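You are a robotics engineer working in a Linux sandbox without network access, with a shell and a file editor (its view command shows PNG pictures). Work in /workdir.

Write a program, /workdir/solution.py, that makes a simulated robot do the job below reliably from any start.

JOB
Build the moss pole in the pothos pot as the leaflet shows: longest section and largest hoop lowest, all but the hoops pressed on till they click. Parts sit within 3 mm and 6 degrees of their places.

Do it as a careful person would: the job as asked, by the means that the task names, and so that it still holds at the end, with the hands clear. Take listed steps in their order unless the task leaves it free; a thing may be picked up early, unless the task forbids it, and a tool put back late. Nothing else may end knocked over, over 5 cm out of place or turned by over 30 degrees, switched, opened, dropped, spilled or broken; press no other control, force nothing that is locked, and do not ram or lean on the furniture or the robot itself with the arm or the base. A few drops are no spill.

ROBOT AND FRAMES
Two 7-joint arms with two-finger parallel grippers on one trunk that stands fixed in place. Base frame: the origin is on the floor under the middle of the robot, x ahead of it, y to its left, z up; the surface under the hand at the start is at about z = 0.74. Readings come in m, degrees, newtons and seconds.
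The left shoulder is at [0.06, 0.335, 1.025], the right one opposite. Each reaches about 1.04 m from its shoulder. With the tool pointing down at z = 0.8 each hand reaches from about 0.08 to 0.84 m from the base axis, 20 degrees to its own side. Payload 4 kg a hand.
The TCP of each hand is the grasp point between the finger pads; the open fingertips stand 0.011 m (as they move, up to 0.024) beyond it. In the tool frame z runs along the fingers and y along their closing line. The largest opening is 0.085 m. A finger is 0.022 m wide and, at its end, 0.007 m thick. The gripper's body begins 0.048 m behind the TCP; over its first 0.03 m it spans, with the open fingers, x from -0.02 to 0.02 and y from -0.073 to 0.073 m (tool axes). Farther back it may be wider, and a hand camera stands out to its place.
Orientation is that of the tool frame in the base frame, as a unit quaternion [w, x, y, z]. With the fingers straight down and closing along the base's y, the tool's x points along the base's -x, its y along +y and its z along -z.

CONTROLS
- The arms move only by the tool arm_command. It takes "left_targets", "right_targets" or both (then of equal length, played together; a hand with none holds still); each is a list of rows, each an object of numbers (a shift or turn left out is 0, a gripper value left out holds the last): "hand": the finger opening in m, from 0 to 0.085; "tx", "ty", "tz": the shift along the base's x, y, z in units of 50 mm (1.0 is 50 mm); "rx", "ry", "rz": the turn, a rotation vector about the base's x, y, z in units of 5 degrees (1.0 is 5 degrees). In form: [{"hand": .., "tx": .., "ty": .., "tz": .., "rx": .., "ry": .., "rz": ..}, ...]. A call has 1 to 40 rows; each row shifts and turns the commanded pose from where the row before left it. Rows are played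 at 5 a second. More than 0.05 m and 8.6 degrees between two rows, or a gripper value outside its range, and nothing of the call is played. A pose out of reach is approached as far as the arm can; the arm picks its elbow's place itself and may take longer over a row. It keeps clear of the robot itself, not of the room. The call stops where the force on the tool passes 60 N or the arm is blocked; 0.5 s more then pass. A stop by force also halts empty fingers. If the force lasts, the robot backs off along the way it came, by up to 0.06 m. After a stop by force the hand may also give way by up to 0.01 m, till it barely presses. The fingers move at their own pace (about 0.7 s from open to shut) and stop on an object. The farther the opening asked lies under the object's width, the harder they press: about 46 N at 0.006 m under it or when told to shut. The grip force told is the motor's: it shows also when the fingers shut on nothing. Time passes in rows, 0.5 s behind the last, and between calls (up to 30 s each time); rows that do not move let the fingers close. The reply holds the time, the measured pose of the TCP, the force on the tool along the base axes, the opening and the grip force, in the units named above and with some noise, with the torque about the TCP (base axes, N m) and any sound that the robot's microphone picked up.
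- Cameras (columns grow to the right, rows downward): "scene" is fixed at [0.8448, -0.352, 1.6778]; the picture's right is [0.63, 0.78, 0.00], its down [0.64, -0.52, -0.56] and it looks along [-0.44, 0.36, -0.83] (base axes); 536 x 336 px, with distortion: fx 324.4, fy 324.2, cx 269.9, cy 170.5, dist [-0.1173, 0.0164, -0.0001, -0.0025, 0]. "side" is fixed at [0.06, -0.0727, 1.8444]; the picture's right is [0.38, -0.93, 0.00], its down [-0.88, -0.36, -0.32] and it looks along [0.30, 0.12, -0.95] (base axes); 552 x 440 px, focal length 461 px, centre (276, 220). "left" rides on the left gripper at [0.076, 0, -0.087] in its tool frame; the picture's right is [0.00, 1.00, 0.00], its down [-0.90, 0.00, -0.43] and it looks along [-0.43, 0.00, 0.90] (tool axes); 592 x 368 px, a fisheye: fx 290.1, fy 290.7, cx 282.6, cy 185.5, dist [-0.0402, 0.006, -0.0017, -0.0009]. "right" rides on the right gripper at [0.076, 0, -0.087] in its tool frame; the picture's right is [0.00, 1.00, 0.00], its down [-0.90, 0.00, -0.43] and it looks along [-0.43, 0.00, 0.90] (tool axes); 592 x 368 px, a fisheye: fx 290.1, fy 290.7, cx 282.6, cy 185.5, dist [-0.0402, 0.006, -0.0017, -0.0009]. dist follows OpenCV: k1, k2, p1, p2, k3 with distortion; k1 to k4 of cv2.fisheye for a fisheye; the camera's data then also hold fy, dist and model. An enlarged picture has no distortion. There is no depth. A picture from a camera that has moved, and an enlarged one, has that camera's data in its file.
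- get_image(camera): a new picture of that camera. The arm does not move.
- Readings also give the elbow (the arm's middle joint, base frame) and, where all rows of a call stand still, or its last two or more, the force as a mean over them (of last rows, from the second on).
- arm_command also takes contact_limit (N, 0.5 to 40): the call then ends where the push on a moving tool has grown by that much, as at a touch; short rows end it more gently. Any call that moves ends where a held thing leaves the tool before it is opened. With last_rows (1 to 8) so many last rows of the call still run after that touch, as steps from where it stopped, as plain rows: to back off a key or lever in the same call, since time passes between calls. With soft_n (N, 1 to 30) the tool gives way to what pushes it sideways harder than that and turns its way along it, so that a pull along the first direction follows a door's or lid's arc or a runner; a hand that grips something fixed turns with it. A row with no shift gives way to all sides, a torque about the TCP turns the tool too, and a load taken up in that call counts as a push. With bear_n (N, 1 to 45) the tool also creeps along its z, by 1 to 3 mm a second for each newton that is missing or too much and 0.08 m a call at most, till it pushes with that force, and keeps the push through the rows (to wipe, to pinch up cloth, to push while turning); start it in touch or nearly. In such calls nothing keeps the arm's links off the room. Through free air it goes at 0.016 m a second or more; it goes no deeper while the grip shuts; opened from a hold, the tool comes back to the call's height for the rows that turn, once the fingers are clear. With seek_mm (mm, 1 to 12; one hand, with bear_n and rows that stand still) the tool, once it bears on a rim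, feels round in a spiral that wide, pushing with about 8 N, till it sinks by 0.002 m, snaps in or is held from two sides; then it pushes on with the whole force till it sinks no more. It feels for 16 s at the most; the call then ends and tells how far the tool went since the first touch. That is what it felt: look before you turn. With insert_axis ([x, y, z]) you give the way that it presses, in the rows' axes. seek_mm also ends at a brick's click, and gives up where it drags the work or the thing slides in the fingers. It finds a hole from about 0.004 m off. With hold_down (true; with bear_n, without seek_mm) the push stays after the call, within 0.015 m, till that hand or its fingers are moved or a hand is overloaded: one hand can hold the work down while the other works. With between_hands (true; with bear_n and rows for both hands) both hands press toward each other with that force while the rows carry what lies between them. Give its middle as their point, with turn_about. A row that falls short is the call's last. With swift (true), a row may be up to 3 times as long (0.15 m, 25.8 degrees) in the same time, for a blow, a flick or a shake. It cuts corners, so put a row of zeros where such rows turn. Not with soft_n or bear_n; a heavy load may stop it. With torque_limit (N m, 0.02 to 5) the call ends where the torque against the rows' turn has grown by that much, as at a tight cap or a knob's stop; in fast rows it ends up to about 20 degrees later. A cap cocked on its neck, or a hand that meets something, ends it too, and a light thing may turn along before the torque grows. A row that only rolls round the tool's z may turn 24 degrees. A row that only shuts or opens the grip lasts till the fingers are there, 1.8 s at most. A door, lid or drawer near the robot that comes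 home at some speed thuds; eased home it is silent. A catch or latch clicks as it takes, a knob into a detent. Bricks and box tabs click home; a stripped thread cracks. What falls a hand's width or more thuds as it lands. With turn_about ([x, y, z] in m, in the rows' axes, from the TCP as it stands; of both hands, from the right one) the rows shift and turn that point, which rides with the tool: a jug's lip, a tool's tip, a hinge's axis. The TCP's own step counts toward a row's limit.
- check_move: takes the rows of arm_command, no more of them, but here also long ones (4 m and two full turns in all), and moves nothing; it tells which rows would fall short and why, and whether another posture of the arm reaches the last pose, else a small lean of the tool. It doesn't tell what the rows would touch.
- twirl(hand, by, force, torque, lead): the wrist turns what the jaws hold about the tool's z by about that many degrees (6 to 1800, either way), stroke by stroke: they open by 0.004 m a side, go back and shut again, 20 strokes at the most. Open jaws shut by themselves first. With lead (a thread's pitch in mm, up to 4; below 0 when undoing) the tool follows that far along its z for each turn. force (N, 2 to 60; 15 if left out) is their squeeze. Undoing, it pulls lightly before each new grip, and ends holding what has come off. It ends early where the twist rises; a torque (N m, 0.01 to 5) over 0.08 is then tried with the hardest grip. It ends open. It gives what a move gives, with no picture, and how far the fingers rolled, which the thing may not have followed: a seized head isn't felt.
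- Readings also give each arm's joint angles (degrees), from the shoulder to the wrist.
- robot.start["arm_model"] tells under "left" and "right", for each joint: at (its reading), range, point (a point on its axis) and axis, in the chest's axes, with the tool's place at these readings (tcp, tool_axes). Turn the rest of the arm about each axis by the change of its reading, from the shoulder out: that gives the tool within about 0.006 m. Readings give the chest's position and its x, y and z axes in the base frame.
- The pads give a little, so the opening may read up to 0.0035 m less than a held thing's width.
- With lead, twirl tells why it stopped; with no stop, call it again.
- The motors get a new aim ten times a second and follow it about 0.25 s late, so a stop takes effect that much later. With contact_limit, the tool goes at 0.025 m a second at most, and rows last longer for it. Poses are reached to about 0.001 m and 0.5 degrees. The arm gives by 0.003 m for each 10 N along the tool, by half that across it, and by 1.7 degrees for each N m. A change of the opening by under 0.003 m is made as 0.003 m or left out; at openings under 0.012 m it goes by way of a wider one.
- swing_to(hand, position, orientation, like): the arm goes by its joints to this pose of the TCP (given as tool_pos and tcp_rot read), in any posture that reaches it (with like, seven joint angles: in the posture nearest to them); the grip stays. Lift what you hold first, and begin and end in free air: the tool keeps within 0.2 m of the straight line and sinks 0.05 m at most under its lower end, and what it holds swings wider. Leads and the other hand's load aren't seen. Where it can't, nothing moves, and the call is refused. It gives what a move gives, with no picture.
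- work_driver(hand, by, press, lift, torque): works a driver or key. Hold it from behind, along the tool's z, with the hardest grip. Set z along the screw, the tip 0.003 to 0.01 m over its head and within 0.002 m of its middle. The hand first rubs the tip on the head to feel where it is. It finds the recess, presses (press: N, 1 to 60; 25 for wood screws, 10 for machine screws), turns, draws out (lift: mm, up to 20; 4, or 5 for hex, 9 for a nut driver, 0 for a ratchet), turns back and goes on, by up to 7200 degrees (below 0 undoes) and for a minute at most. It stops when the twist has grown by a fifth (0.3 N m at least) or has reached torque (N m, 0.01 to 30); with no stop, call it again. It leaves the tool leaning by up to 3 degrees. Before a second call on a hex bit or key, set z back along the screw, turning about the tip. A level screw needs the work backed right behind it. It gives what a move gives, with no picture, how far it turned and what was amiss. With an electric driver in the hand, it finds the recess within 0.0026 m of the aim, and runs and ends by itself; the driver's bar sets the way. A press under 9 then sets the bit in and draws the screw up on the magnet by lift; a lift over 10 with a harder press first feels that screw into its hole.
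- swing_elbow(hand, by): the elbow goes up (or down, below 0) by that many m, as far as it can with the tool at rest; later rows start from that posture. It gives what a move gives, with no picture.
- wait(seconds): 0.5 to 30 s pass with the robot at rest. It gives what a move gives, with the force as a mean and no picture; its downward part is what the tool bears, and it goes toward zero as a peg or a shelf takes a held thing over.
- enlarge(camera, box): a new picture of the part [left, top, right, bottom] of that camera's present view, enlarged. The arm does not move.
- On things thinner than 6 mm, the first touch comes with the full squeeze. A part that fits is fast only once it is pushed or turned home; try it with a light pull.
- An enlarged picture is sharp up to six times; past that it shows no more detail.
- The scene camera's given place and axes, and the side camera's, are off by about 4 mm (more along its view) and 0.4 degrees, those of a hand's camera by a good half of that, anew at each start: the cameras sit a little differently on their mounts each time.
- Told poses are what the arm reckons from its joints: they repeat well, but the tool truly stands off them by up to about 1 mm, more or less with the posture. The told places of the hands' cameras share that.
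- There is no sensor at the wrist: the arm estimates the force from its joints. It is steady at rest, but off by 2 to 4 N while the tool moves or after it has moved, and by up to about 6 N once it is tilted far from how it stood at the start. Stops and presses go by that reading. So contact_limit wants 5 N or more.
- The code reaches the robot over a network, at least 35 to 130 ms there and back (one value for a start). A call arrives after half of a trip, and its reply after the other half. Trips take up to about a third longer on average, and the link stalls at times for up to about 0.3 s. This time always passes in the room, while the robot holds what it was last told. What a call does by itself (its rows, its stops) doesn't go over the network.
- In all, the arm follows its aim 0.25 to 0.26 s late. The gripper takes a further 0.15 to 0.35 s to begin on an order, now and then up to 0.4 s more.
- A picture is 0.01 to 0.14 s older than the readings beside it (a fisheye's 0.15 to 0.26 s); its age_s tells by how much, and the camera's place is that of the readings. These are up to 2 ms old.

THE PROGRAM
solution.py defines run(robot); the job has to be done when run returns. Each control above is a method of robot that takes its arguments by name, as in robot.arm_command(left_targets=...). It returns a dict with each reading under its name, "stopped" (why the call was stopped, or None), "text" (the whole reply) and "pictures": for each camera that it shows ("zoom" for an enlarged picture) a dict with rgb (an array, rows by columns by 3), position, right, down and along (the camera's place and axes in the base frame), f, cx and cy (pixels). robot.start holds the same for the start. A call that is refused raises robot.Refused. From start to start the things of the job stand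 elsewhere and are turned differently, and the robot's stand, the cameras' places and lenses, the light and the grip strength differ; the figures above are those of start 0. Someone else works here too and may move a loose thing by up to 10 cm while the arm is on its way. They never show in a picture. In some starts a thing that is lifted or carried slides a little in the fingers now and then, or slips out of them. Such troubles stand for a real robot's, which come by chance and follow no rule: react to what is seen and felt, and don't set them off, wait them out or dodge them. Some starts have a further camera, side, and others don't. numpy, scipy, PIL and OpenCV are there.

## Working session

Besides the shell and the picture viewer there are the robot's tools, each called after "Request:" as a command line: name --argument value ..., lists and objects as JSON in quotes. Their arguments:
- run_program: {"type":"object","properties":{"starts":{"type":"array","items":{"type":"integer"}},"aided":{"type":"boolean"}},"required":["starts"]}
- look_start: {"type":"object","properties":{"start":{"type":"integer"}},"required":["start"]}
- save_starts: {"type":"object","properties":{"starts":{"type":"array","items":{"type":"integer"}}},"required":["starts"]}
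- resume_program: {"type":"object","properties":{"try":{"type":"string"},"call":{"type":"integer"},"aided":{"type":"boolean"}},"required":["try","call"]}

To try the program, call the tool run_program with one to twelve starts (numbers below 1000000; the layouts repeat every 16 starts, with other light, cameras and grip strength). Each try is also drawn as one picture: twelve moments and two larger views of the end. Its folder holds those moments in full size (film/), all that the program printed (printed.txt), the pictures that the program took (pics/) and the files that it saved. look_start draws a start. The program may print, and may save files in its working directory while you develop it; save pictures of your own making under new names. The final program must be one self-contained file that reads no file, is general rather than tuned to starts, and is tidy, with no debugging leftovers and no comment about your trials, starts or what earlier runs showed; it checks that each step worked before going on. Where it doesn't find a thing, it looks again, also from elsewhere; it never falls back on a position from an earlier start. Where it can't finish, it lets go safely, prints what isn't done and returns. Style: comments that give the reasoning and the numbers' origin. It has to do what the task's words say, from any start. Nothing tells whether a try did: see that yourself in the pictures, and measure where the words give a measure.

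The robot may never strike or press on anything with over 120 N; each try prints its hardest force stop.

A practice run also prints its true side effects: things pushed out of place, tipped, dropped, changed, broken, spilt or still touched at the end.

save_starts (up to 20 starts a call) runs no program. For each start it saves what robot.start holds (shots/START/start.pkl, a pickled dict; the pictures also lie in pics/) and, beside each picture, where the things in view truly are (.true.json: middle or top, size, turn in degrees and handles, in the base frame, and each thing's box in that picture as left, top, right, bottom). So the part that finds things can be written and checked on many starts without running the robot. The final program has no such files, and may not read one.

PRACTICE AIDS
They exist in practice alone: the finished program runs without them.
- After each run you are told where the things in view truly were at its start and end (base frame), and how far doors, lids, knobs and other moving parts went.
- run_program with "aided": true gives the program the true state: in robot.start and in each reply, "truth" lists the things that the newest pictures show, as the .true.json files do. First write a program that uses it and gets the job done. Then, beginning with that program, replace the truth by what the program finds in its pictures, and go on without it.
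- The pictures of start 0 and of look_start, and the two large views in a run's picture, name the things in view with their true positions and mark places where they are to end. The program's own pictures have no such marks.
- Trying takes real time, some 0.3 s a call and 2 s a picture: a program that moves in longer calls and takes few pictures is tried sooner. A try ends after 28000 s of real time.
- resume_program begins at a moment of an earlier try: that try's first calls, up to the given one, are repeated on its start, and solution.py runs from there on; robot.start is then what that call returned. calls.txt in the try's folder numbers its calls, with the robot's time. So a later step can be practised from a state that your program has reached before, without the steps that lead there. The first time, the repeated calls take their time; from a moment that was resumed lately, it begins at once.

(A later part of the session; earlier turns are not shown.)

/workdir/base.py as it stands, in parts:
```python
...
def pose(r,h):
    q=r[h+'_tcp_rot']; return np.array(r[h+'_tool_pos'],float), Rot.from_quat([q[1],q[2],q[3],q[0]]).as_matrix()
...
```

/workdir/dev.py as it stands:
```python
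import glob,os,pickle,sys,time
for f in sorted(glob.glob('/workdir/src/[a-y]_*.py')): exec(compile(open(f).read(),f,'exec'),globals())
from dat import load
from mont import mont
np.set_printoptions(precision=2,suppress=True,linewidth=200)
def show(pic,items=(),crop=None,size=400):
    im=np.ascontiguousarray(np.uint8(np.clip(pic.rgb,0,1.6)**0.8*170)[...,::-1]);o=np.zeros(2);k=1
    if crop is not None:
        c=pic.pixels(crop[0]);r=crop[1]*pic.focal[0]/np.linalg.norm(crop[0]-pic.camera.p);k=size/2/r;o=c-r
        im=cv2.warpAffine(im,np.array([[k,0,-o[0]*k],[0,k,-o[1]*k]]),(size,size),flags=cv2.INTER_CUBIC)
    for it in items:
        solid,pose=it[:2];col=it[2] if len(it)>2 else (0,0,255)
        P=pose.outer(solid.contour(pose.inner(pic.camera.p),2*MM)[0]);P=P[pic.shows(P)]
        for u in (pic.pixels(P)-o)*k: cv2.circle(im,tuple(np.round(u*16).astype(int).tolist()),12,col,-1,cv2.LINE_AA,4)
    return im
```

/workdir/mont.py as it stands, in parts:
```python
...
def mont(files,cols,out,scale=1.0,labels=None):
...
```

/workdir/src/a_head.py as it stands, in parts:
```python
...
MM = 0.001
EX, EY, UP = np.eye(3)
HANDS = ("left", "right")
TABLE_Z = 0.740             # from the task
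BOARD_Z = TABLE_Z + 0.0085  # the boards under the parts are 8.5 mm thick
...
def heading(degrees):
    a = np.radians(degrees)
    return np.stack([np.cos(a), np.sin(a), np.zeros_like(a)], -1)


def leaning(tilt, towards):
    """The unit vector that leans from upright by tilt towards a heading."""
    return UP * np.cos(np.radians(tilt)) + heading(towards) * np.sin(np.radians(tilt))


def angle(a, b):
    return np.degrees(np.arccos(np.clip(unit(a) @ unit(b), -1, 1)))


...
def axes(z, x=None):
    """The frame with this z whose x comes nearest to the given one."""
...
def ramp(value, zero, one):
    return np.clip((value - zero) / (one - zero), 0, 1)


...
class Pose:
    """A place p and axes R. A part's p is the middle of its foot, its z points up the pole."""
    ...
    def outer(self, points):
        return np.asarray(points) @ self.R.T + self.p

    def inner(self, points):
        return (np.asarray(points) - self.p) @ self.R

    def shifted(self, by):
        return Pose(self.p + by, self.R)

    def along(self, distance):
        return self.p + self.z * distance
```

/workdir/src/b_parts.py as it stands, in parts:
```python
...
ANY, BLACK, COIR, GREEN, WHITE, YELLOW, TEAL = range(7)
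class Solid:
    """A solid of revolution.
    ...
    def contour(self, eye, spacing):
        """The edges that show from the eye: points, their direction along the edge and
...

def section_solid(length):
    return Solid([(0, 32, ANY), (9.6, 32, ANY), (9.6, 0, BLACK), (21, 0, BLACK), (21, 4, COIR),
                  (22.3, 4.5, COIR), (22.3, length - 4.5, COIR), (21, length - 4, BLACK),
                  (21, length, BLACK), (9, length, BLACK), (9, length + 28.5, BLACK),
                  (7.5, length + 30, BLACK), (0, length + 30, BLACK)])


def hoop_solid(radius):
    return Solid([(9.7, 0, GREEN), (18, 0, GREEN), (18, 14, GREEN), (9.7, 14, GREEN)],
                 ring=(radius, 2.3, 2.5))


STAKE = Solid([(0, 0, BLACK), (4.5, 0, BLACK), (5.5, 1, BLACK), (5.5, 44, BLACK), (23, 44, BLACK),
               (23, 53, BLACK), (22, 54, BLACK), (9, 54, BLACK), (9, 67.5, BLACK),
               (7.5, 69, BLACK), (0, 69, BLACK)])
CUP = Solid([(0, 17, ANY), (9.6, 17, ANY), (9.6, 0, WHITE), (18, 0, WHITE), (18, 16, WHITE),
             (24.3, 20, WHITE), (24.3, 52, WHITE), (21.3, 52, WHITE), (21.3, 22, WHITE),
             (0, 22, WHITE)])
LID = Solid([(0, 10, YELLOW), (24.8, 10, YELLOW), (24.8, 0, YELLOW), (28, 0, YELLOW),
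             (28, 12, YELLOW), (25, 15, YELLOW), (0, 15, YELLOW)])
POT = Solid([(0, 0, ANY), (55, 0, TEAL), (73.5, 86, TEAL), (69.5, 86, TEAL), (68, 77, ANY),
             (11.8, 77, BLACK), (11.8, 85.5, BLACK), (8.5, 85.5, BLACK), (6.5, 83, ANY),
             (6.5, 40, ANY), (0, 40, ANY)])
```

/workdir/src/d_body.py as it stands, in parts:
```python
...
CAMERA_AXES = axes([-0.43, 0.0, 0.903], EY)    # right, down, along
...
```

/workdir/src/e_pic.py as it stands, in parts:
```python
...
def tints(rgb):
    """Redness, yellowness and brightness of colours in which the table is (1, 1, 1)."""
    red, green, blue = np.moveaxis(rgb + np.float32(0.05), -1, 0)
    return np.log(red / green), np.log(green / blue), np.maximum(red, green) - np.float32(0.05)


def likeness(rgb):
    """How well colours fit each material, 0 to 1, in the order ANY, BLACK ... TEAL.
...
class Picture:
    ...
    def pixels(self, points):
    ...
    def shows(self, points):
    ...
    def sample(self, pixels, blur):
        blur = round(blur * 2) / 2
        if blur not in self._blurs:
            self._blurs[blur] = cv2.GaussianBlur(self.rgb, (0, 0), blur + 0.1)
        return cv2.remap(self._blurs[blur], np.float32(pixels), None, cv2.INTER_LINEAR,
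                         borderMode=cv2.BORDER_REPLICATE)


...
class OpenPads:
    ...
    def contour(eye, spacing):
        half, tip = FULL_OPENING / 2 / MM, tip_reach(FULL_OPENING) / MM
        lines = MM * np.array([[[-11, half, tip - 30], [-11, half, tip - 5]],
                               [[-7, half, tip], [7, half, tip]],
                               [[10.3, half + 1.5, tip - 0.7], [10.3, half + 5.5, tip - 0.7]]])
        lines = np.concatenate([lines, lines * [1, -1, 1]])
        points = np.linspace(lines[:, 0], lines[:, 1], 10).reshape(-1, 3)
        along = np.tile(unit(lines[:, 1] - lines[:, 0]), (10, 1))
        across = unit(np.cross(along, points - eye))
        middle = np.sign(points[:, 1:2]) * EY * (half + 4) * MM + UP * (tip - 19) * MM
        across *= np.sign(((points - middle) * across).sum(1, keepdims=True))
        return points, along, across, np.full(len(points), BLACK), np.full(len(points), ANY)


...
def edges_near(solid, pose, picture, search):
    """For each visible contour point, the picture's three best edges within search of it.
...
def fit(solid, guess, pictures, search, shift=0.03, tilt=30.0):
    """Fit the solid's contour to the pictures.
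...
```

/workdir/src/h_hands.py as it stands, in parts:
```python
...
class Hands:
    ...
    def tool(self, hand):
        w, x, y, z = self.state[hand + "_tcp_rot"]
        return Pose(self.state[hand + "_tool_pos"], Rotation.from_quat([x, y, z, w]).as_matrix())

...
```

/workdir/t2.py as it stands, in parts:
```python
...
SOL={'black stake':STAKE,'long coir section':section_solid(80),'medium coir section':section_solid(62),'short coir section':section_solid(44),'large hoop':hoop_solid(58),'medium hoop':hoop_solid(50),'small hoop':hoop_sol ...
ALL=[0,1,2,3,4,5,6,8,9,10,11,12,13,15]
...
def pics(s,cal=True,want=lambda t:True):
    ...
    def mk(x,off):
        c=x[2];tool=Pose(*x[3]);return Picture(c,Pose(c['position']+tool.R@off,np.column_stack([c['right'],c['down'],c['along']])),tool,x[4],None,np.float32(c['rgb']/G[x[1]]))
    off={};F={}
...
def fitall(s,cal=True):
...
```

View /workdir/v/a.png

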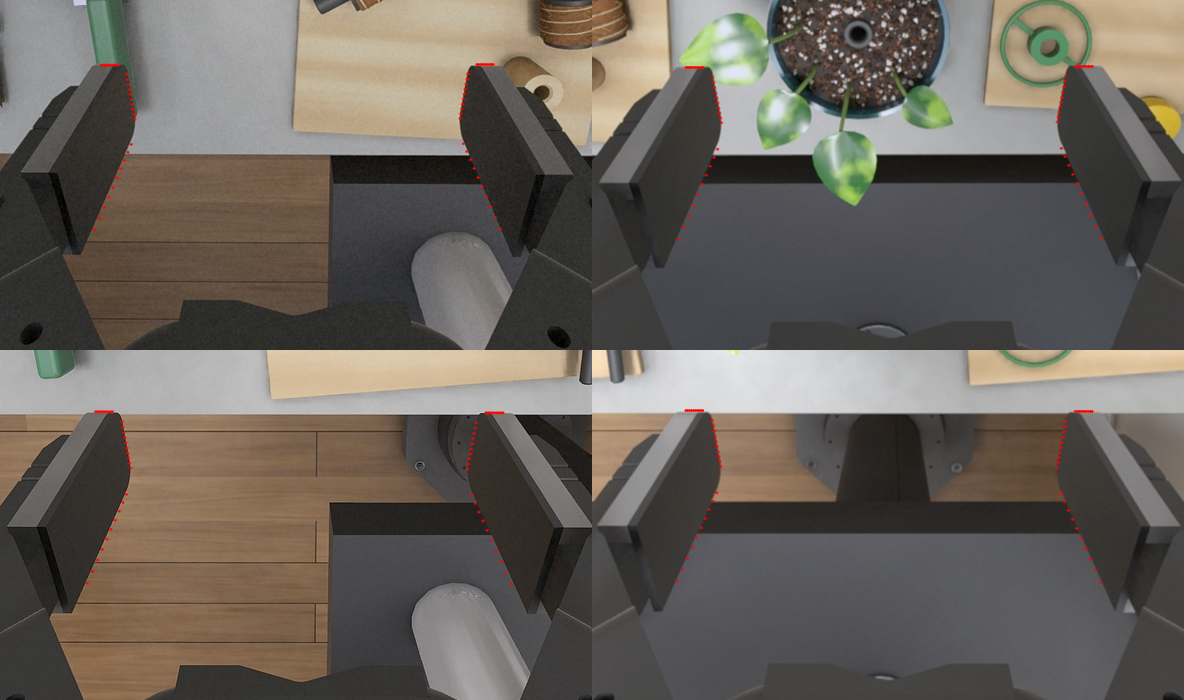

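```bash
cd /workdir; cat > t3.py <<'E'
from t2 import *
for s in (0,5):
    P,T,F=pics(s,False)
    for h in HANDS:
        M=np.array([np.r_[p.tool.inner(p.lens['position'])*1e3,Rotation.from_matrix((p.tool.R.T@p.camera.R)@CAMERA_AXES.T).as_rotvec(degrees=True)] for t,hh,p in P if hh==h]);print(s,h,M.mean(0),M.std(0));print(M[::5,:3].ravel())
import collections
R=collections.defaultdict(list);E=collections.defaultdict(list)
for s in ALL:
    for n,(f,V,t,h) in fitall(s).items():
        S=SOL[n];e=(f.pose.along(S.height/2)-t['centre'])*1e3 if S is not POT else f.pose.p*1e3*UP-740*UP
        if np.abs(e).max()>5: print('bad',s,n,e,f.support);continue
        E[n].append(np.r_[e,angle(f.pose.z,UP)-t['tilt'],f.support])
        for v in V:
            ed=edges_near(S,f.pose,v,1.6*MM)
            if ed is None:continue
            px=np.linalg.norm(f.pose.along(S.height/2)-v.camera.p)/v.focal[0]
            p,al,ac,b,a=S.contour(f.pose.inner(v.camera.p),max(2*MM,3*px));k=v.shows(f.pose.outer(p));p=p[k];ac=ac[k]
            r=np.hypot(p[:,0],p[:,1]);nr=(ac[:,:2]*p[:,:2]).sum(1)/r
            for i in range(len(p)):
                d=np.abs(S.corners-[r[i],p[i,2]]).sum(1);key=tuple((S.corners[d.argmin()]*1e3).round(1)) if d.min()<1e-6 else ('ring',int(nr[i]>0)) if S.ring is not None and r[i]>0.03 else ('flank',round(r[i]*1e3))
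                if 'section' in n and key[0]!='flank' and key[1]>35:key=(key[0],'top%+.1f'%(key[1]-S.height*1e3+30))
                R['section' if 'section' in n else n,key].append((nr[i],ac[i,2],ed.place[i,0]*1e3,ed.strength[i,0]))
for n,e in E.items():print(n,np.mean(e,0),np.std(e,0),np.min(e,0)[-1].round(2))
for k,v in sorted(R.items(),key=lambda kv:kv[0][0]):
    v=np.array(v);w=v[:,3].copy();x=np.zeros(2)
    for it in range(8):
        ww=w*np.exp(-0.5*(v[:,2]-v[:,:2]@x)**2/0.5**2);x=np.linalg.solve(v[:,:2].T*ww@v[:,:2]+np.eye(2)*ww.sum()*0.005,v[:,:2].T*ww@v[:,2])
    print(k[0][:11],*k[1],'n',len(v),'str %.2f'%ww.mean(),'d',x)
E
python3 t3.py
```

```text
0 left [ 75.48   0.82 -86.79  -0.02  -0.07   0.08] [0.32 0.12 0.17 0.04 0.04 0.05]
[ 75.47   0.73 -86.76  74.96   0.97 -86.96  75.59   0.77 -86.73  76.14   0.98 -86.48  75.55   0.93 -86.84  74.91   0.83 -86.69]
0 right [ 75.51  -0.51 -87.45  -0.01  -0.08   0.08] [0.34 0.24 0.19 0.06 0.04 0.05]
[ 75.66  -0.51 -87.22  75.77  -0.68 -87.28  75.6   -0.6  -87.51  75.88  -0.84 -87.2   75.99  -0.21 -87.59  74.81  -0.03 -87.59]
5 left [ 74.91   0.43 -87.05  -0.09  -0.03   0.02] [0.25 0.26 0.24 0.05 0.06 0.04]
[ 75.2    0.23 -86.91  74.97   0.72 -86.96  75.1    0.49 -87.07  75.61   0.87 -86.83  74.8    0.36 -87.23  74.74  -0.03 -86.95]
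5 right [ 76.07  -0.7  -87.31  -0.07  -0.02   0.03] [0.28 0.19 0.17 0.04 0.05 0.04]
[ 76.21  -0.46 -87.44  76.1   -0.61 -87.41  76.01  -1.02 -87.15  76.37  -0.22 -87.02  76.51  -0.35 -87.18  76.21  -0.86 -87.43]
bad 2 long coir section [ 4.27  1.99 -7.04] 0.12179177373330177
bad 2 medium coir section [ 2.14 -5.11 -1.77] 0.0980760881542953
bad 2 short coir section [-0.72  1.5   5.77] 0.10673482067236263
bad 6 long coir section [-0.32  2.27 17.63] 0.14479790461355124
bad 6 medium coir section [ 2.8  -7.2   1.97] 0.1358460725704749
bad 6 short coir section [ -5.01  -3.59 -18.2 ] 0.11615102898669015
bad 15 long coir section [ 0.16 -1.73 12.05] 0.1258567861606081
bad 15 short coir section [ 2.83 -1.26 11.73] 0.09565244456381079
black stake [ 0.58 -0.03 -0.77 -0.3   0.61] [0.71 0.67 0.48 0.38 0.04] 0.56
long coir section [ 0.56  0.13 -0.14  1.3   0.55] [0.67 0.62 0.75 2.81 0.14] 0.1
medium coir section [ 0.48 -0.01 -0.54 -0.09  0.58] [0.61 0.98 1.04 1.09 0.13] 0.18
short coir section [ 0.64 -0.02  0.01 -0.84  0.57] [0.93 1.1  1.23 3.61 0.15] 0.11
large hoop [ 1.08  0.05 -0.45  0.3   0.75] [1.   0.66 0.42 0.19 0.05] 0.63
medium hoop [ 0.74 -0.44 -0.38  0.23  0.77] [0.87 0.51 0.52 0.1  0.03] 0.72
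small hoop [ 0.6   0.05 -0.47  0.29  0.77] [0.87 0.62 0.33 0.18 0.04] 0.69
white drip cup [ 0.57 -0.39  0.17  0.25  0.78] [0.73 0.61 0.32 0.08 0.04] 0.68
yellow lid [ 0.24 -0.52  0.1   0.5   0.76] [0.9  0.59 0.38 0.2  0.03] 0.72
potted pothos [ 0.    0.   -1.62  0.07  0.39] [0.   0.   0.45 0.03 0.02] 0.35
black stake 4.5 0.0 n 319 str 0.56 d [-0.32 -0.08]
black stake 5.5 1.0 n 363 str 0.47 d [0.37 0.78]
black stake flank 5 n 229 str 0.83 d [0.42 0.  ]
black stake flank 6 n 1487 str 0.74 d [0.42 0.  ]
black stake 23.0 44.0 n 2075 str 0.45 d [-0.37  0.18]
black stake flank 23 n 420 str 0.71 d [-0.08  0.  ]
black stake 23.0 53.0 n 1554 str 0.41 d [-0.16  0.05]
black stake 22.0 54.0 n 1864 str 0.51 d [-0.01 -0.2 ]
black stake 9.0 54.0 n 356 str 0.57 d [-0.09 -0.18]
black stake flank 9 n 500 str 0.73 d [-0.06  0.  ]
black stake 9.0 67.5 n 615 str 0.46 d [-0.04  0.34]
black stake 7.5 69.0 n 627 str 0.62 d [-0.08  0.32]
black stake 5.5 44.0 n 210 str 0.45 d [-0.08 -0.04]
large hoop 9.7 0.0 n 681 str 0.36 d [-0.    0.79]
large hoop 18.0 0.0 n 905 str 0.50 d [-0.34 -0.86]
large hoop flank 18 n 672 str 0.83 d [-0.07  0.  ]
large hoop 18.0 14.0 n 2352 str 0.68 d [0.01 0.1 ]
large hoop 9.7 14.0 n 1260 str 0.61 d [-0.2   0.17]
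large hoop ring 1 n 3024 str 0.89 d [-0.25  0.35]
large hoop ring 0 n 3024 str 0.76 d [-0.11  0.32]
medium hoop 9.7 0.0 n 495 str 0.40 d [-0.05  1.  ]
medium hoop 18.0 0.0 n 647 str 0.49 d [-0.32 -0.8 ]
medium hoop flank 18 n 480 str 0.86 d [-0.08  0.  ]
medium hoop 18.0 14.0 n 1680 str 0.70 d [-0.    0.08]
medium hoop 9.7 14.0 n 900 str 0.62 d [-0.19  0.13]
medium hoop ring 1 n 2160 str 0.91 d [-0.25  0.32]
medium hoop ring 0 n 2160 str 0.78 d [-0.07  0.25]
potted poth 73.5 86.0 n 3003 str 0.40 d [-0.34  1.48]
potted poth 69.5 86.0 n 3014 str 0.38 d [-0.41  1.6 ]
potted poth 68.0 77.0 n 3024 str 0.46 d [-0.38 -0.06]
potted poth 11.8 85.5 n 1554 str 0.48 d [-0.69  1.32]
potted poth 8.5 85.5 n 1092 str 0.43 d [-0.81  1.74]
potted poth 6.5 83.0 n 840 str 0.44 d [-0.14  2.19]
potted poth 11.8 77.0 n 643 str 0.40 d [-0.95 -0.34]
potted poth flank 12 n 400 str 0.33 d [-0.69  0.  ]
section 21.0 0.0 n 3903 str 0.56 d [-0.23  0.07]
section 21.0 4.0 n 2929 str 0.68 d [ 0.67 -0.13]
section 22.3 4.5 n 3520 str 0.54 d [0.72 0.39]
section flank 22 n 5508 str 0.47 d [0.52 0.  ]
section 22.3 top-4.5 n 3742 str 0.55 d [ 0.63 -0.41]
section 21.0 top-4.0 n 3186 str 0.67 d [0.39 0.08]
section 21.0 top+0.0 n 4122 str 0.53 d [-0.18  0.  ]
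section 9.0 top+0.0 n 745 str 0.49 d [-0.13  0.04]
section flank 9 n 2844 str 0.74 d [-0.1  0. ]
section 9.0 top+28.5 n 1473 str 0.39 d [-0.12  0.07]
section 7.5 top+30.0 n 1263 str 0.62 d [-0.04 -0.04]
section 9.6 0.0 n 720 str 0.16 d [ 0.78 -0.02]
small hoop 9.7 0.0 n 672 str 0.42 d [0.07 0.65]
small hoop 18.0 0.0 n 928 str 0.44 d [-0.32 -0.86]
small hoop flank 18 n 640 str 0.79 d [-0.07  0.  ]
small hoop 18.0 14.0 n 2352 str 0.72 d [ 0.01 -0.01]
small hoop 9.7 14.0 n 1260 str 0.68 d [-0.18  0.02]
small hoop ring 1 n 3024 str 0.90 d [-0.19  0.2 ]
small hoop ring 0 n 3024 str 0.80 d [-0.01  0.22]
white drip  18.0 0.0 n 127 str 0.65 d [0.18 0.43]
white drip  24.3 20.0 n 1002 str 0.57 d [0.12 0.02]
white drip  flank 24 n 1292 str 0.79 d [0.15 0.  ]
white drip  24.3 52.0 n 2808 str 0.79 d [ 0.17 -0.09]
white drip  21.3 52.0 n 2574 str 0.90 d [ 0.08 -0.1 ]
white drip  21.3 22.0 n 1509 str 0.45 d [ 0.03 -0.76]
yellow lid 28.0 0.0 n 638 str 0.50 d [-0.38 -0.74]
yellow lid flank 28 n 322 str 0.85 d [-0.06  0.  ]
yellow lid 28.0 12.0 n 1721 str 0.73 d [-0.04  0.02]
yellow lid 25.0 15.0 n 1728 str 0.07 d [0.51 0.06]
```

```bash
cd /workdir/src; python3 - <<'E'
s=open('b_parts.py').read()
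a=s.index('def section_solid')
s=s[:a]+'''def section_solid(length):
    return Solid([(0, 32, ANY), (10.3, 32, ANY), (10.3, 0, BLACK), (20.8, 0, BLACK),
                  (21.2, 4, COIR), (22.9, 4.9, COIR), (22.9, length - 4.9, COIR),
                  (21.2, length - 4, BLACK), (20.8, length, BLACK), (8.9, length, BLACK),
                  (8.9, length + 28.5, BLACK), (7.5, length + 30, BLACK), (0, length + 30, BLACK)])


def hoop_solid(radius):
    return Solid([(9.6, 0, GREEN), (18, 0, GREEN), (18, 14, GREEN), (9.5, 14, GREEN)],
                 ring=(radius, 2.6, 2.4))


STAKE = Solid([(0, 0, BLACK), (4.3, 0, BLACK), (5.9, 1.7, BLACK), (5.9, 44, BLACK),
               (22, 44, BLACK), (22.9, 45, BLACK), (22.9, 53, BLACK), (22, 53.9, BLACK),
               (8.9, 53.9, BLACK), (8.9, 67.8, BLACK), (7.5, 69.2, BLACK), (0, 69.2, BLACK)])
CUP = Solid([(0, 17, ANY), (10.3, 17, ANY), (10.3, 0, WHITE), (18, 0, WHITE), (18, 16, WHITE),
             (24.45, 20, WHITE), (24.45, 52, WHITE), (21.45, 52, WHITE), (21.4, 21.3, WHITE),
             (0, 21.3, WHITE)])
LID = Solid([(0, 10, YELLOW), (24.8, 10, YELLOW), (24.8, 0, YELLOW), (27.9, 0, YELLOW),
             (27.95, 12, YELLOW), (25.5, 15, YELLOW), (0, 15, YELLOW)])
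POT = Solid([(0, 0, ANY), (55, 0, TEAL), (73.2, 86, TEAL), (69.1, 86, TEAL), (67.6, 75.4, ANY),
             (11, 75.4, BLACK), (11, 85.5, BLACK), (7.7, 85.5, BLACK), (6.4, 83.8, ANY),
             (6.4, 40, ANY), (0, 40, ANY)])
'''
open('b_parts.py','w').write(s)
s=open('e_pic.py').read()
s=s.replace("""[[[-11, half, tip - 30], [-11, half, tip - 5]],
                               [[-7, half, tip], [7, half, tip]],
                               [[10.3, half + 1.5, tip - 0.7], [10.3, half + 5.5, tip - 0.7]]]""","""[[[-11, half, tip - 30], [-11, half, tip - 5]],
                               [[-7, half, tip - 0.3], [7, half, tip - 0.3]],
                               [[9.8, half + 1.5, tip - 1], [9.8, half + 5.5, tip - 1]]]""")
open('e_pic.py','w').write(s)
E
cat > f_survey.py <<'E'

# ---------------------------------------------------------------- the table from above

class Grid:
    """Square cells over the table: rows run along x, columns along y."""

    def __init__(self, low, high, cell):
        self.low, self.cell = np.array(low, float), cell
        self.shape = tuple(np.round((np.array(high) - low) / cell).astype(int) + 1)

    def places(self, cells, z):
        xy = self.low + np.asarray(cells) * self.cell
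        return np.concatenate([xy, np.broadcast_to(z, xy.shape[:-1])[..., None]], -1)

    def all_places(self, z):
        return self.places(np.moveaxis(np.indices(self.shape), 0, -1), z)

    def at(self, layer, points):
        cells = np.clip((points[..., :2] - self.low) / self.cell + 0.5, 0, np.array(self.shape) - 1)
        return layer[cells[..., 0].astype(int), cells[..., 1].astype(int)]


class Plan:
    """A picture laid flat on the table. Laid on any higher level it is the same, only shrunk
    towards the spot under the camera."""

    def __init__(self, picture):
        self.eye = picture.camera.p
        reach = (self.eye[2] - TABLE_Z) * np.array([1.0, 1.15])    # to 45 and 49 degrees
        self.grid = Grid(self.eye[:2] - reach, self.eye[:2] + reach, 2 * MM)
        places = self.grid.all_places(TABLE_Z)
        self.rgb = picture.sample(picture.pixels(places), 0.5)
        coarse = places[::4, ::4]
        seen = picture.shows(coarse.reshape(-1, 3)).reshape(coarse.shape[:2])
        self.seen = cv2.resize(cv2.erode(np.float32(seen), None), self.grid.shape[::-1])

    def on(self, grid, z, layer):
        """A layer of this plan, laid on a grid at height z."""
        stretch = (self.eye[2] - TABLE_Z) / (self.eye[2] - z)
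        start = (self.eye[:2] + (grid.low - self.eye[:2]) * stretch - self.grid.low) / self.grid.cell
        k = stretch * grid.cell / self.grid.cell
        return cv2.warpAffine(layer, np.array([[k, 0, start[1]], [0, k, start[0]]]),
                              grid.shape[::-1], flags=cv2.INTER_LINEAR | cv2.WARP_INVERSE_MAP)


def surface_points(plans):
    """Points on everything that stands on the table: the places where the plans agree.

    Levels are swept from the table to the leaflet's top. Plain surfaces give no points, but
    their edges and prints do.
    """
    eyes = np.array([plan.eye for plan in plans])
    grid = Grid((0.16, eyes[:, 1].min() - 0.25), (0.92, eyes[:, 1].max() + 0.25), 2 * MM)
    layers = []
    for plan in plans:
        detail = np.sqrt(plan.rgb)
        detail -= cv2.GaussianBlur(detail, (0, 0), 3)
        energy = cv2.GaussianBlur(np.square(detail).sum(2), (0, 0), 2)
        detail *= (plan.seen / np.sqrt(energy + 0.012 ** 2))[..., None]
        layers.append(np.dstack([detail, plan.seen]))
    top = eyes[:, 2].min()
    levels = top - 1 / np.arange(1 / (top - TABLE_Z + 8 * MM), 1 / (top - 1.02), 0.028)
    match = np.zeros((len(levels), *grid.shape), np.float32)
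    for i, z in enumerate(levels):
        total, squares = np.zeros((2, *grid.shape, 4), np.float32)
        for plan, layer in zip(plans, layers):
            laid = plan.on(grid, z, layer)
            total += laid
            cv2.accumulateSquare(laid.reshape(len(laid), -1), squares.reshape(len(laid), -1))
        pairs = total * total - squares    # twice the sum of the products of all pairs
        match[i] = (cv2.GaussianBlur(pairs[..., 0] + pairs[..., 1] + pairs[..., 2], (0, 0), 1.6)
                    / (cv2.GaussianBlur(pairs[..., 3], (0, 0), 1.6) + 4))
    middle = match[1:-1]
    level, row, column = np.nonzero((middle > 0.3) & (middle > match[:-2]) & (middle >= match[2:]))
    points = grid.places(np.column_stack([row, column]), levels[level + 1])
    score = middle[level, row, column]
    # A line of sight meets one surface only: keep what wins it in most of the plans.
    votes, voters = np.zeros((2, len(points)))
    for plan in plans:
        behind = plan.eye + (points - plan.eye) * ((plan.eye[2] - TABLE_Z) / (plan.eye[2] - points[:, 2:]))
        cell = plan.grid.at(np.arange(plan.seen.size).reshape(plan.seen.shape), behind)
        best = np.zeros(plan.seen.size, np.float32)
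        np.maximum.at(best, cell, score)
        best = cv2.dilate(best.reshape(plan.seen.shape), None).ravel()
        seen = plan.seen.ravel()[cell] > 0.5
        voters += seen
        votes += seen & (score > 0.75 * best[cell])
    points = points[(votes > 0.7 * voters) & (points[:, 2] > BOARD_Z + 7 * MM)]
    return points[cKDTree(points).query_ball_point(points, 8 * MM, return_length=True) >= 14]

E
cd ..; cat > t4.py <<'E'
from t2 import *
def drawcloud(P,base=None):
    g=Grid((0.14,-0.72),(0.96,0.8),1.6*MM);im=np.full((*g.shape,3),40,np.uint8) if base is None else base
    P=P[np.argsort(P[:,2])];c=np.clip(((P[:,:2]-g.low)/g.cell+.5).astype(int),0,np.array(g.shape)-2)
    col=cv2.applyColorMap(np.uint8(np.clip((P[:,2]-0.74)/0.25,0,1)*255)[:,None],cv2.COLORMAP_TURBO)[:,0]
    for a in(0,1):
        for b in(0,1):im[c[:,0]+a,c[:,1]+b]=col
    return im[::-1,::-1].copy()
def ortho(plans,z):
    g=Grid((0.14,-0.72),(0.96,0.8),1.6*MM);t=sum(p.on(g,z,np.dstack([p.rgb*p.seen[...,None],p.seen])) for p in plans)
    return np.ascontiguousarray(np.uint8(np.clip(t[...,:3]/(t[...,3:]+1e-3),0,1.6)*150)[...,::-1])
if __name__=='__main__':
  ims=[]
  for s in map(int,sys.argv[1:]):
    P,T,F=pics(s,want=lambda t:t=='survey');t0=time.time()
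    PL={h:[Plan(p) for t,hh,p in P if hh==h] for h in HANDS};t1=time.time()
    C=np.concatenate([surface_points(PL[h]) for h in HANDS]);print(len(C),t1-t0,time.time()-t1)
    ims+=[ortho(PL['left']+PL['right'],0.745)[::-1,::-1].copy(),drawcloud(C)]
  mont(ims,2,'v/a.png')
E
python3 t4.py 4 11
```

```text
33873 1.6749637126922607 14.687512636184692
38754 1.3398654460906982 14.169309854507446
```

View /workdir/v/a.png

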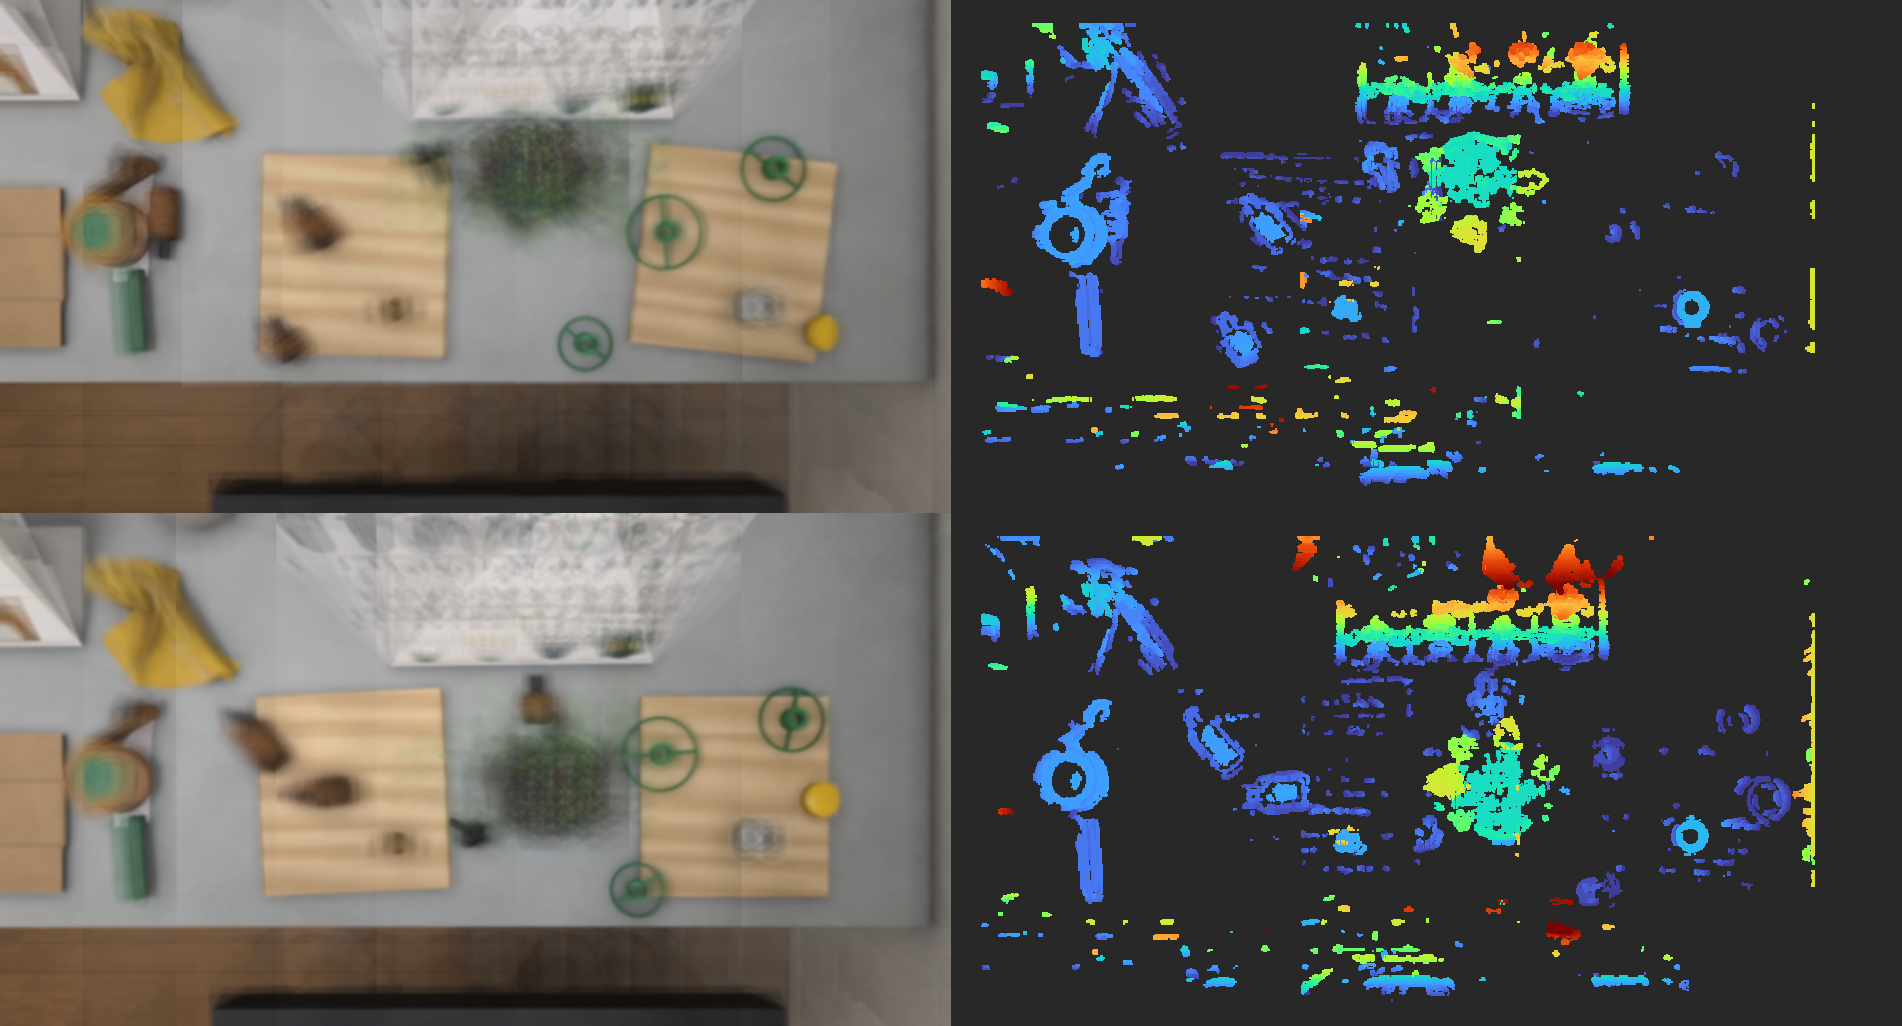

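```bash
cd /workdir/src; python3 - <<'E'
s=open('f_survey.py').read()
a=s.index('def surface_points')
s=s[:a]+'''def mean_layer(plans, layers, grid, z):
    """The mean of the plans' layers at a level, each where it was seen."""
    total = sum(plan.on(grid, z, layer * plan.seen[..., None]) for plan, layer in zip(plans, layers))
    return total / (sum(plan.on(grid, z, plan.seen) for plan in plans)[..., None] + 0.2)


def surface_points(plans):
    """Points on what stands on the table: the places where the plans of one camera agree.

    Levels are swept upwards. Plain surfaces give no points, but their edges and prints do.
    Plans taken along one line agree on a stripe along it at any level, so the agreement has
    to hold both between the survey's rows and between its columns.
    """
    eyes = np.array([plan.eye for plan in plans])
    grid = Grid((0.16, eyes[:, 1].min() - 0.22), (0.88, eyes[:, 1].max() + 0.26), 2.5 * MM)
    layers = []
    for plan in plans:
        detail = np.sqrt(plan.rgb)
        detail -= cv2.GaussianBlur(detail, (0, 0), 3)
        energy = cv2.GaussianBlur(np.square(detail).sum(2), (0, 0), 2)
        detail *= (plan.seen / np.sqrt(energy + 0.015 ** 2))[..., None]
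        layers.append(np.dstack([detail, plan.seen]))
    lines = [np.argmax(np.abs(eyes[:, k, None] - eyes[:, k]) < 0.03, axis=1) for k in (0, 1)]
    top = eyes[:, 2].min()
    # Even steps of parallax, 6 mm of height at the table.
    levels = top - 1 / np.arange(1 / (top - TABLE_Z + 8 * MM), 1 / (top - 0.93), 0.028)
    match = np.ones((len(levels), *grid.shape), np.float32)
    for i, z in enumerate(levels):
        laid = [plan.on(grid, z, layer) for plan, layer in zip(plans, layers)]
        all_pairs = sum(laid) ** 2
        for line in lines:
            pairs = all_pairs - sum(sum(laid[j] for j in np.flatnonzero(line == k)) ** 2
                                    for k in set(line))
            pairs = cv2.GaussianBlur(pairs, (0, 0), 1.3)
            products = pairs[..., 0] + pairs[..., 1] + pairs[..., 2]
            match[i] = np.minimum(match[i], products / (pairs[..., 3] + 5))
    middle = match[1:-1]
    level, row, column = np.nonzero((middle > 0.3) & (middle > match[:-2]) & (middle >= match[2:]))
    points = grid.places(np.column_stack([row, column]), levels[level + 1])
    score = middle[level, row, column]
    # A line of sight meets one surface only: keep what wins it in most of the plans.
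    votes, voters = np.zeros((2, len(points)))
    for plan in plans:
        stretch = (plan.eye[2] - TABLE_Z) / (plan.eye[2] - points[:, 2:])
        cell = plan.grid.at(np.arange(plan.seen.size).reshape(plan.seen.shape),
                            plan.eye + (points - plan.eye) * stretch)
        best = np.zeros(plan.seen.size, np.float32)
        np.maximum.at(best, cell, score)
        best = cv2.dilate(best.reshape(plan.seen.shape), None).ravel()
        seen = plan.seen.ravel()[cell] > 0.5
        voters += seen
        votes += seen & (score > 0.75 * best[cell])
    points = points[(votes > 0.7 * voters) & (points[:, 2] > BOARD_Z + 10 * MM)]
    return points[cKDTree(points).query_ball_point(points, 8 * MM, return_length=True) >= 10]


def leaf_points(plans, pot):
    """The pothos's leaves. They are too glossy to match by print, so each patch is put at the
    level where the plans agree best on what is leaf green."""
    grid = Grid(pot.p[:2] - 0.17, pot.p[:2] + 0.17, 3 * MM)
    plans = sorted(plans, key=lambda plan: np.linalg.norm(plan.eye[:2] - pot.p[:2]))[:12]
    layers = []
    for plan in plans:
        red, yellow, _ = tints(plan.rgb)
        layers.append((ramp(red, -0.02, -0.1) * ramp(yellow, 0.05, 0.2))[..., None])
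    levels = np.arange(0.835, 0.90, 4 * MM)
    leafy = np.array([mean_layer(plans, layers, grid, z)[..., 0] for z in levels])
    crisp = (ndimage.gaussian_filter(leafy ** 3, (0, 4, 4))
             / (ndimage.gaussian_filter(leafy, (0, 4, 4)) + 0.02))
    best = crisp.argmax(0)
    return grid.all_places(levels[best])[np.take_along_axis(leafy, best[None], 0)[0] > 0.5]


def leaflet_points(points):
    """The whole leaflet, from points on its lower part. It is 0.42 m wide and rises by
    0.265 m while it leans back by 0.19 m."""
    lean = np.array([0.19, 0.265])
    points = points[(points[:, 0] > 0.55) & (np.abs(points[:, 1]) < 0.42)]
    on_it, back = points[:0], EX
    for way in heading(np.arange(-20.0, 21)):
        foot = points @ way - (points[:, 2] - TABLE_Z) * lean[0] / lean[1]
        counts, bins = np.histogram(foot, np.arange(0.5, 0.9, 4 * MM))
        near = np.abs(foot - bins[np.convolve(counts, [1, 1, 1], "same").argmax()] - 2 * MM) < 6 * MM
        if near.sum() > len(on_it):
            on_it, back, distance = points[near], way, np.median(foot[near])
    if len(on_it) < 200:
        return points[:0]
    across = np.cross(UP, back)
    up, side = np.mgrid[0:1:41j, -0.22:0.22:56j].reshape(2, -1, 1)
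    middle = np.mean(np.percentile(on_it @ across, [3, 97]))
    return back * (distance + up * lean[0]) + UP * (TABLE_Z + up * lean[1]) + across * (middle + side)


class Ground(Grid):
    """The table itself: its front edge, the foot of the wall, the boards, and how each level
    above it is coloured."""
    LEVELS = np.arange(0.743, 0.87, 6 * MM)

    def __init__(self, plans):
        super().__init__((0.13, -0.75), (0.91, 0.81), 3 * MM)
        rgb = mean_layer(plans, [plan.rgb for plan in plans], self, TABLE_Z + 3 * MM)
        red, yellow, bright = tints(rgb)
        # The table is brighter than the floor before it; the wall's foot is a dark line.
        self.front = self._line(np.roll(bright, -3, 0) - np.roll(bright, 3, 0), 0,
                                np.arange(0.15, 0.45, 2 * MM), np.arange(-0.4, 0.6, 0.01))
        self.wall = self._line(np.minimum(np.roll(bright, -6, 1), np.roll(bright, 6, 1)) - bright,
                               -90, np.arange(0.42, 0.72, 2 * MM), np.arange(0.35, 0.85, 0.01))
        places = self.all_places(TABLE_Z)
        self.table = (places @ self.front[0] > self.front[1]) & (places @ self.wall[0] < self.wall[1])
        wood = self.table & (np.abs(red - 0.15) < 0.08) & (np.abs(yellow - 0.28) < 0.14) & (bright > 0.7)
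        wood = cv2.morphologyEx(np.uint8(wood), cv2.MORPH_OPEN, np.ones((5, 5)))
        board = np.zeros(self.shape, np.uint8)
        for outline in cv2.findContours(wood, cv2.RETR_EXTERNAL, cv2.CHAIN_APPROX_SIMPLE)[0]:
            if cv2.contourArea(outline) * self.cell ** 2 > 0.02:
                cv2.fillConvexPoly(board, np.int32(cv2.boxPoints(cv2.minAreaRect(outline)).round()), 1)
        self.near_board = cv2.dilate(board, None) > 0
        self.to_edge = self.cell * (ndimage.distance_transform_edt(board & self.table)
                                    + ndimage.distance_transform_edt(~self.near_board & self.table))
        layers = []
        for plan in plans:
            like = likeness(plan.rgb)
            # The cup is as grey as the table, but its rim is a thin bright line.
            rim = cv2.morphologyEx(plan.rgb[..., 2], cv2.MORPH_TOPHAT, np.ones((5, 5)))
            like[..., WHITE] *= 0.4 + 0.6 * ramp(rim, 0.02, 0.15)
            layers.append(np.float32(like))
        self.colours = np.array([np.moveaxis(mean_layer(plans, layers, self, z), -1, 0)
                                 for z in self.LEVELS])

    def _line(self, layer, facing, distances, stretch):
        """The strongest straight line in a layer, as its normal and its distance."""
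        lines = []
        for way in facing + np.arange(-8.0, 8.1):
            points = heading(way) * distances[:, None, None] + heading(way + 90) * stretch[:, None]
            strength = np.percentile(self.at(layer, points), 35, axis=1)
            lines.append((strength.max(), way, distances[strength.argmax()]))
        _, way, distance = max(lines)
        return heading(way), distance

    def likely_poses(self, solid, tilts, count):
        """Poses in which the solid, lying on the table, has its colours inside its outline
        and others outside it; the best first."""
        margin = int(max(solid.radius, solid.height / 2) * 1.3 / self.cell) + 3
        rows, columns = np.array(self.shape) - 2 * margin
        best, attitude, poses = np.zeros((rows, columns), np.float32), np.zeros((rows, columns), int), []
        for tilt in tilts:
            for towards in np.linspace(0, 360, int(23 * np.sin(np.radians(tilt))) + 1, False):
                R = axes(leaning(tilt, towards))
                lowest = (solid.skin @ R.T)[:, 2].min()
                pose = Pose((BOARD_Z - 3 * MM - lowest) * UP - R[:, 2] * [1, 1, 0] * solid.height / 2, R)
                points, _, across, behind, ahead = solid.contour(pose.inner(UP * 3), 8 * MM)
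                keep = np.flatnonzero((behind == ANY) | (ahead == ANY) | (solid is CUP))
                keep = keep[::len(keep) // 50 + 1]
                outward = (across * np.where(ahead == ANY, 1, -1)[:, None])[keep]
                colour = np.maximum(behind, ahead)[keep]
                score = np.zeros_like(best)
                for offset, count_it in ((-2 * MM, np.add), (6 * MM, np.subtract)):
                    probes = pose.outer(points[keep] + outward * offset)
                    cells = np.round(probes[:, :2] / self.cell).astype(int) + margin
                    levels = np.abs(probes[:, 2:] - self.LEVELS).argmin(1)
                    for (i, j), level, c in zip(cells, levels, colour):
                        count_it(score, self.colours[level, c, i:i + rows, j:j + columns], out=score)
                score /= len(keep)
                attitude[score > best] = len(poses)
                best = np.maximum(best, score)
                poses.append(pose)
        best *= cv2.dilate(np.uint8(self.table), np.ones((9, 9)))[margin:-margin, margin:-margin]
        peaks = np.argwhere((best == cv2.dilate(best, np.ones((7, 7)))) & (best > 0.05))
        peaks = peaks[np.argsort(-best[tuple(peaks.T)])[:count]]
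        return [poses[attitude[tuple(peak)]].shifted(self.places(peak + margin, 0.0)) for peak in peaks]


def best_views(pictures, solid, pose, count=5):
    """The pictures that show the solid best: whole, and from near."""
    skin = pose.outer(solid.skin[::23])
    return sorted(pictures, key=lambda picture: -picture.shows(skin).mean()
                  / np.linalg.norm(picture.camera.p - pose.p))[:count]


def spot_all(ground, pictures, wanted):
    """Find the wanted parts in a survey: {name: Fit}. One place holds only one part."""
    fits = []
    for part in wanted:
        for guess in ground.likely_poses(part.solid, part.tilts, 6):
            views = best_views(pictures, part.solid, guess)
            fits.append((part, fit(part.solid, guess, views, 10 * MM,
                                   tilt=0.3 if part.solid is POT else 20)))
    found, taken = {}, []
    for part, result in sorted(fits, key=lambda item: -item[1].support / item[0].support):
        middle = result.pose.along(part.solid.height / 2)
        if (part.name not in found and result.support > 0.45 * part.support
                and all(np.linalg.norm(middle - other) > 0.025 for other in taken)):
            found[part.name] = result
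            taken.append(middle)
    return found

'''
open('f_survey.py','w').write(s)
open('c_list.py','w').write('''
# A grip: the least and most height on the part at which the pads' middle line may cross its
# axis, and the width there.
Part = namedtuple("Part", "name solid tilts support")

POTHOS = Part("pot", POT, (0,), 0.4)
PARTS = [
    Part("stake", STAKE, (90, 65, 130), 0.6),
    Part("long section", section_solid(80), (90, 0), 0.6),
    Part("large hoop", hoop_solid(57.85), (0, 14, 180), 0.7),
    Part("medium section", section_solid(62), (90, 0), 0.6),
    Part("medium hoop", hoop_solid(49.85), (0, 14, 180), 0.7),
    Part("short section", section_solid(44), (90, 0), 0.6),
    Part("small hoop", hoop_solid(41.85), (0, 14, 180), 0.7),
    Part("cup", CUP, (0, 90, 180), 0.7),
    Part("lid", LID, (0, 15, 180), 0.7)]
''')
E
cd ..; cat > t5.py <<'E'
from t4 import *
TN={'pot':'potted pothos','stake':'black stake','long section':'long coir section','medium section':'medium coir section','short section':'short coir section','cup':'white drip cup','lid':'yellow lid'}
ims=[]
for s in map(int,sys.argv[2:]):
    P,T,F=pics(s,want=lambda t:t=='survey');t0=time.time()
    PL={h:[Plan(p) for t,hh,p in P if hh==h] for h in HANDS};A=PL['left']+PL['right']
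    G=Ground(A);t1=time.time()
    found=spot_all(G,[p for t,h,p in P],[POTHOS]+PARTS);t2=time.time()
    o=''
    for part in [POTHOS]+PARTS:
        t=T[TN.get(part.name,part.name)];f=found.get(part.name)
        if f is None:o+=f' | {part.name} MISSING';continue
        e=np.linalg.norm(f.pose.along(part.solid.height/2)-t['centre'])*1e3 if part is not POTHOS else f.pose.p[2]*1e3-740
        o+=f' | {part.name[:3]} {e:.0f} {angle(f.pose.z,UP)-t["tilt"]:.0f} {f.support:.2f}'
    print(s,'front %.3f wall %.3f'%(G.front[1],G.wall[1]),'%.0f+%.0fs'%(t1-t0,t2-t1),o,flush=True)
    if sys.argv[1]=='c':
        C=np.concatenate([surface_points(PL[h]) for h in HANDS]);L=leaf_points(A,found['pot'].pose);S=leaflet_points(C);print(time.time()-t2,L[:,2].max())
        o=ortho(A,0.745);g=Grid((0.14,-0.72),(0.96,0.8),1.6*MM);pl=g.all_places(0.74);o[np.abs(G.at(G.to_edge,pl))<0.004]=(0,0,255)
        ims+=[drawcloud(np.concatenate([L,S]),o),drawcloud(C)]
if ims:mont(ims,2,'v/a.png')
E
python3 t5.py c 4 11
```

```text
4 front 0.346 wall 0.692 7+9s  | pot 2 0 0.19 | sta 3 -1 0.46 | lon 3 0 0.49 | lar 11 179 0.58 | med 3 0 0.55 | med 4 1 0.54 | sho 3 -0 0.56 | sma 3 1 0.67 | cup 3 1 0.60 | lid 8 142 0.48
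5.203222274780273 0.899
11 front 0.294 wall 0.692 7+10s  | pot -0 0 0.27 | sta 3 1 0.58 | lon 1 -1 0.54 | lar 3 1 0.76 | med 2 1 0.54 | med 2 1 0.71 | sho 2 -0 0.43 | sma 2 0 0.72 | cup 2 0 0.69 | lid 5 179 0.59
4.80007004737854 0.847
```

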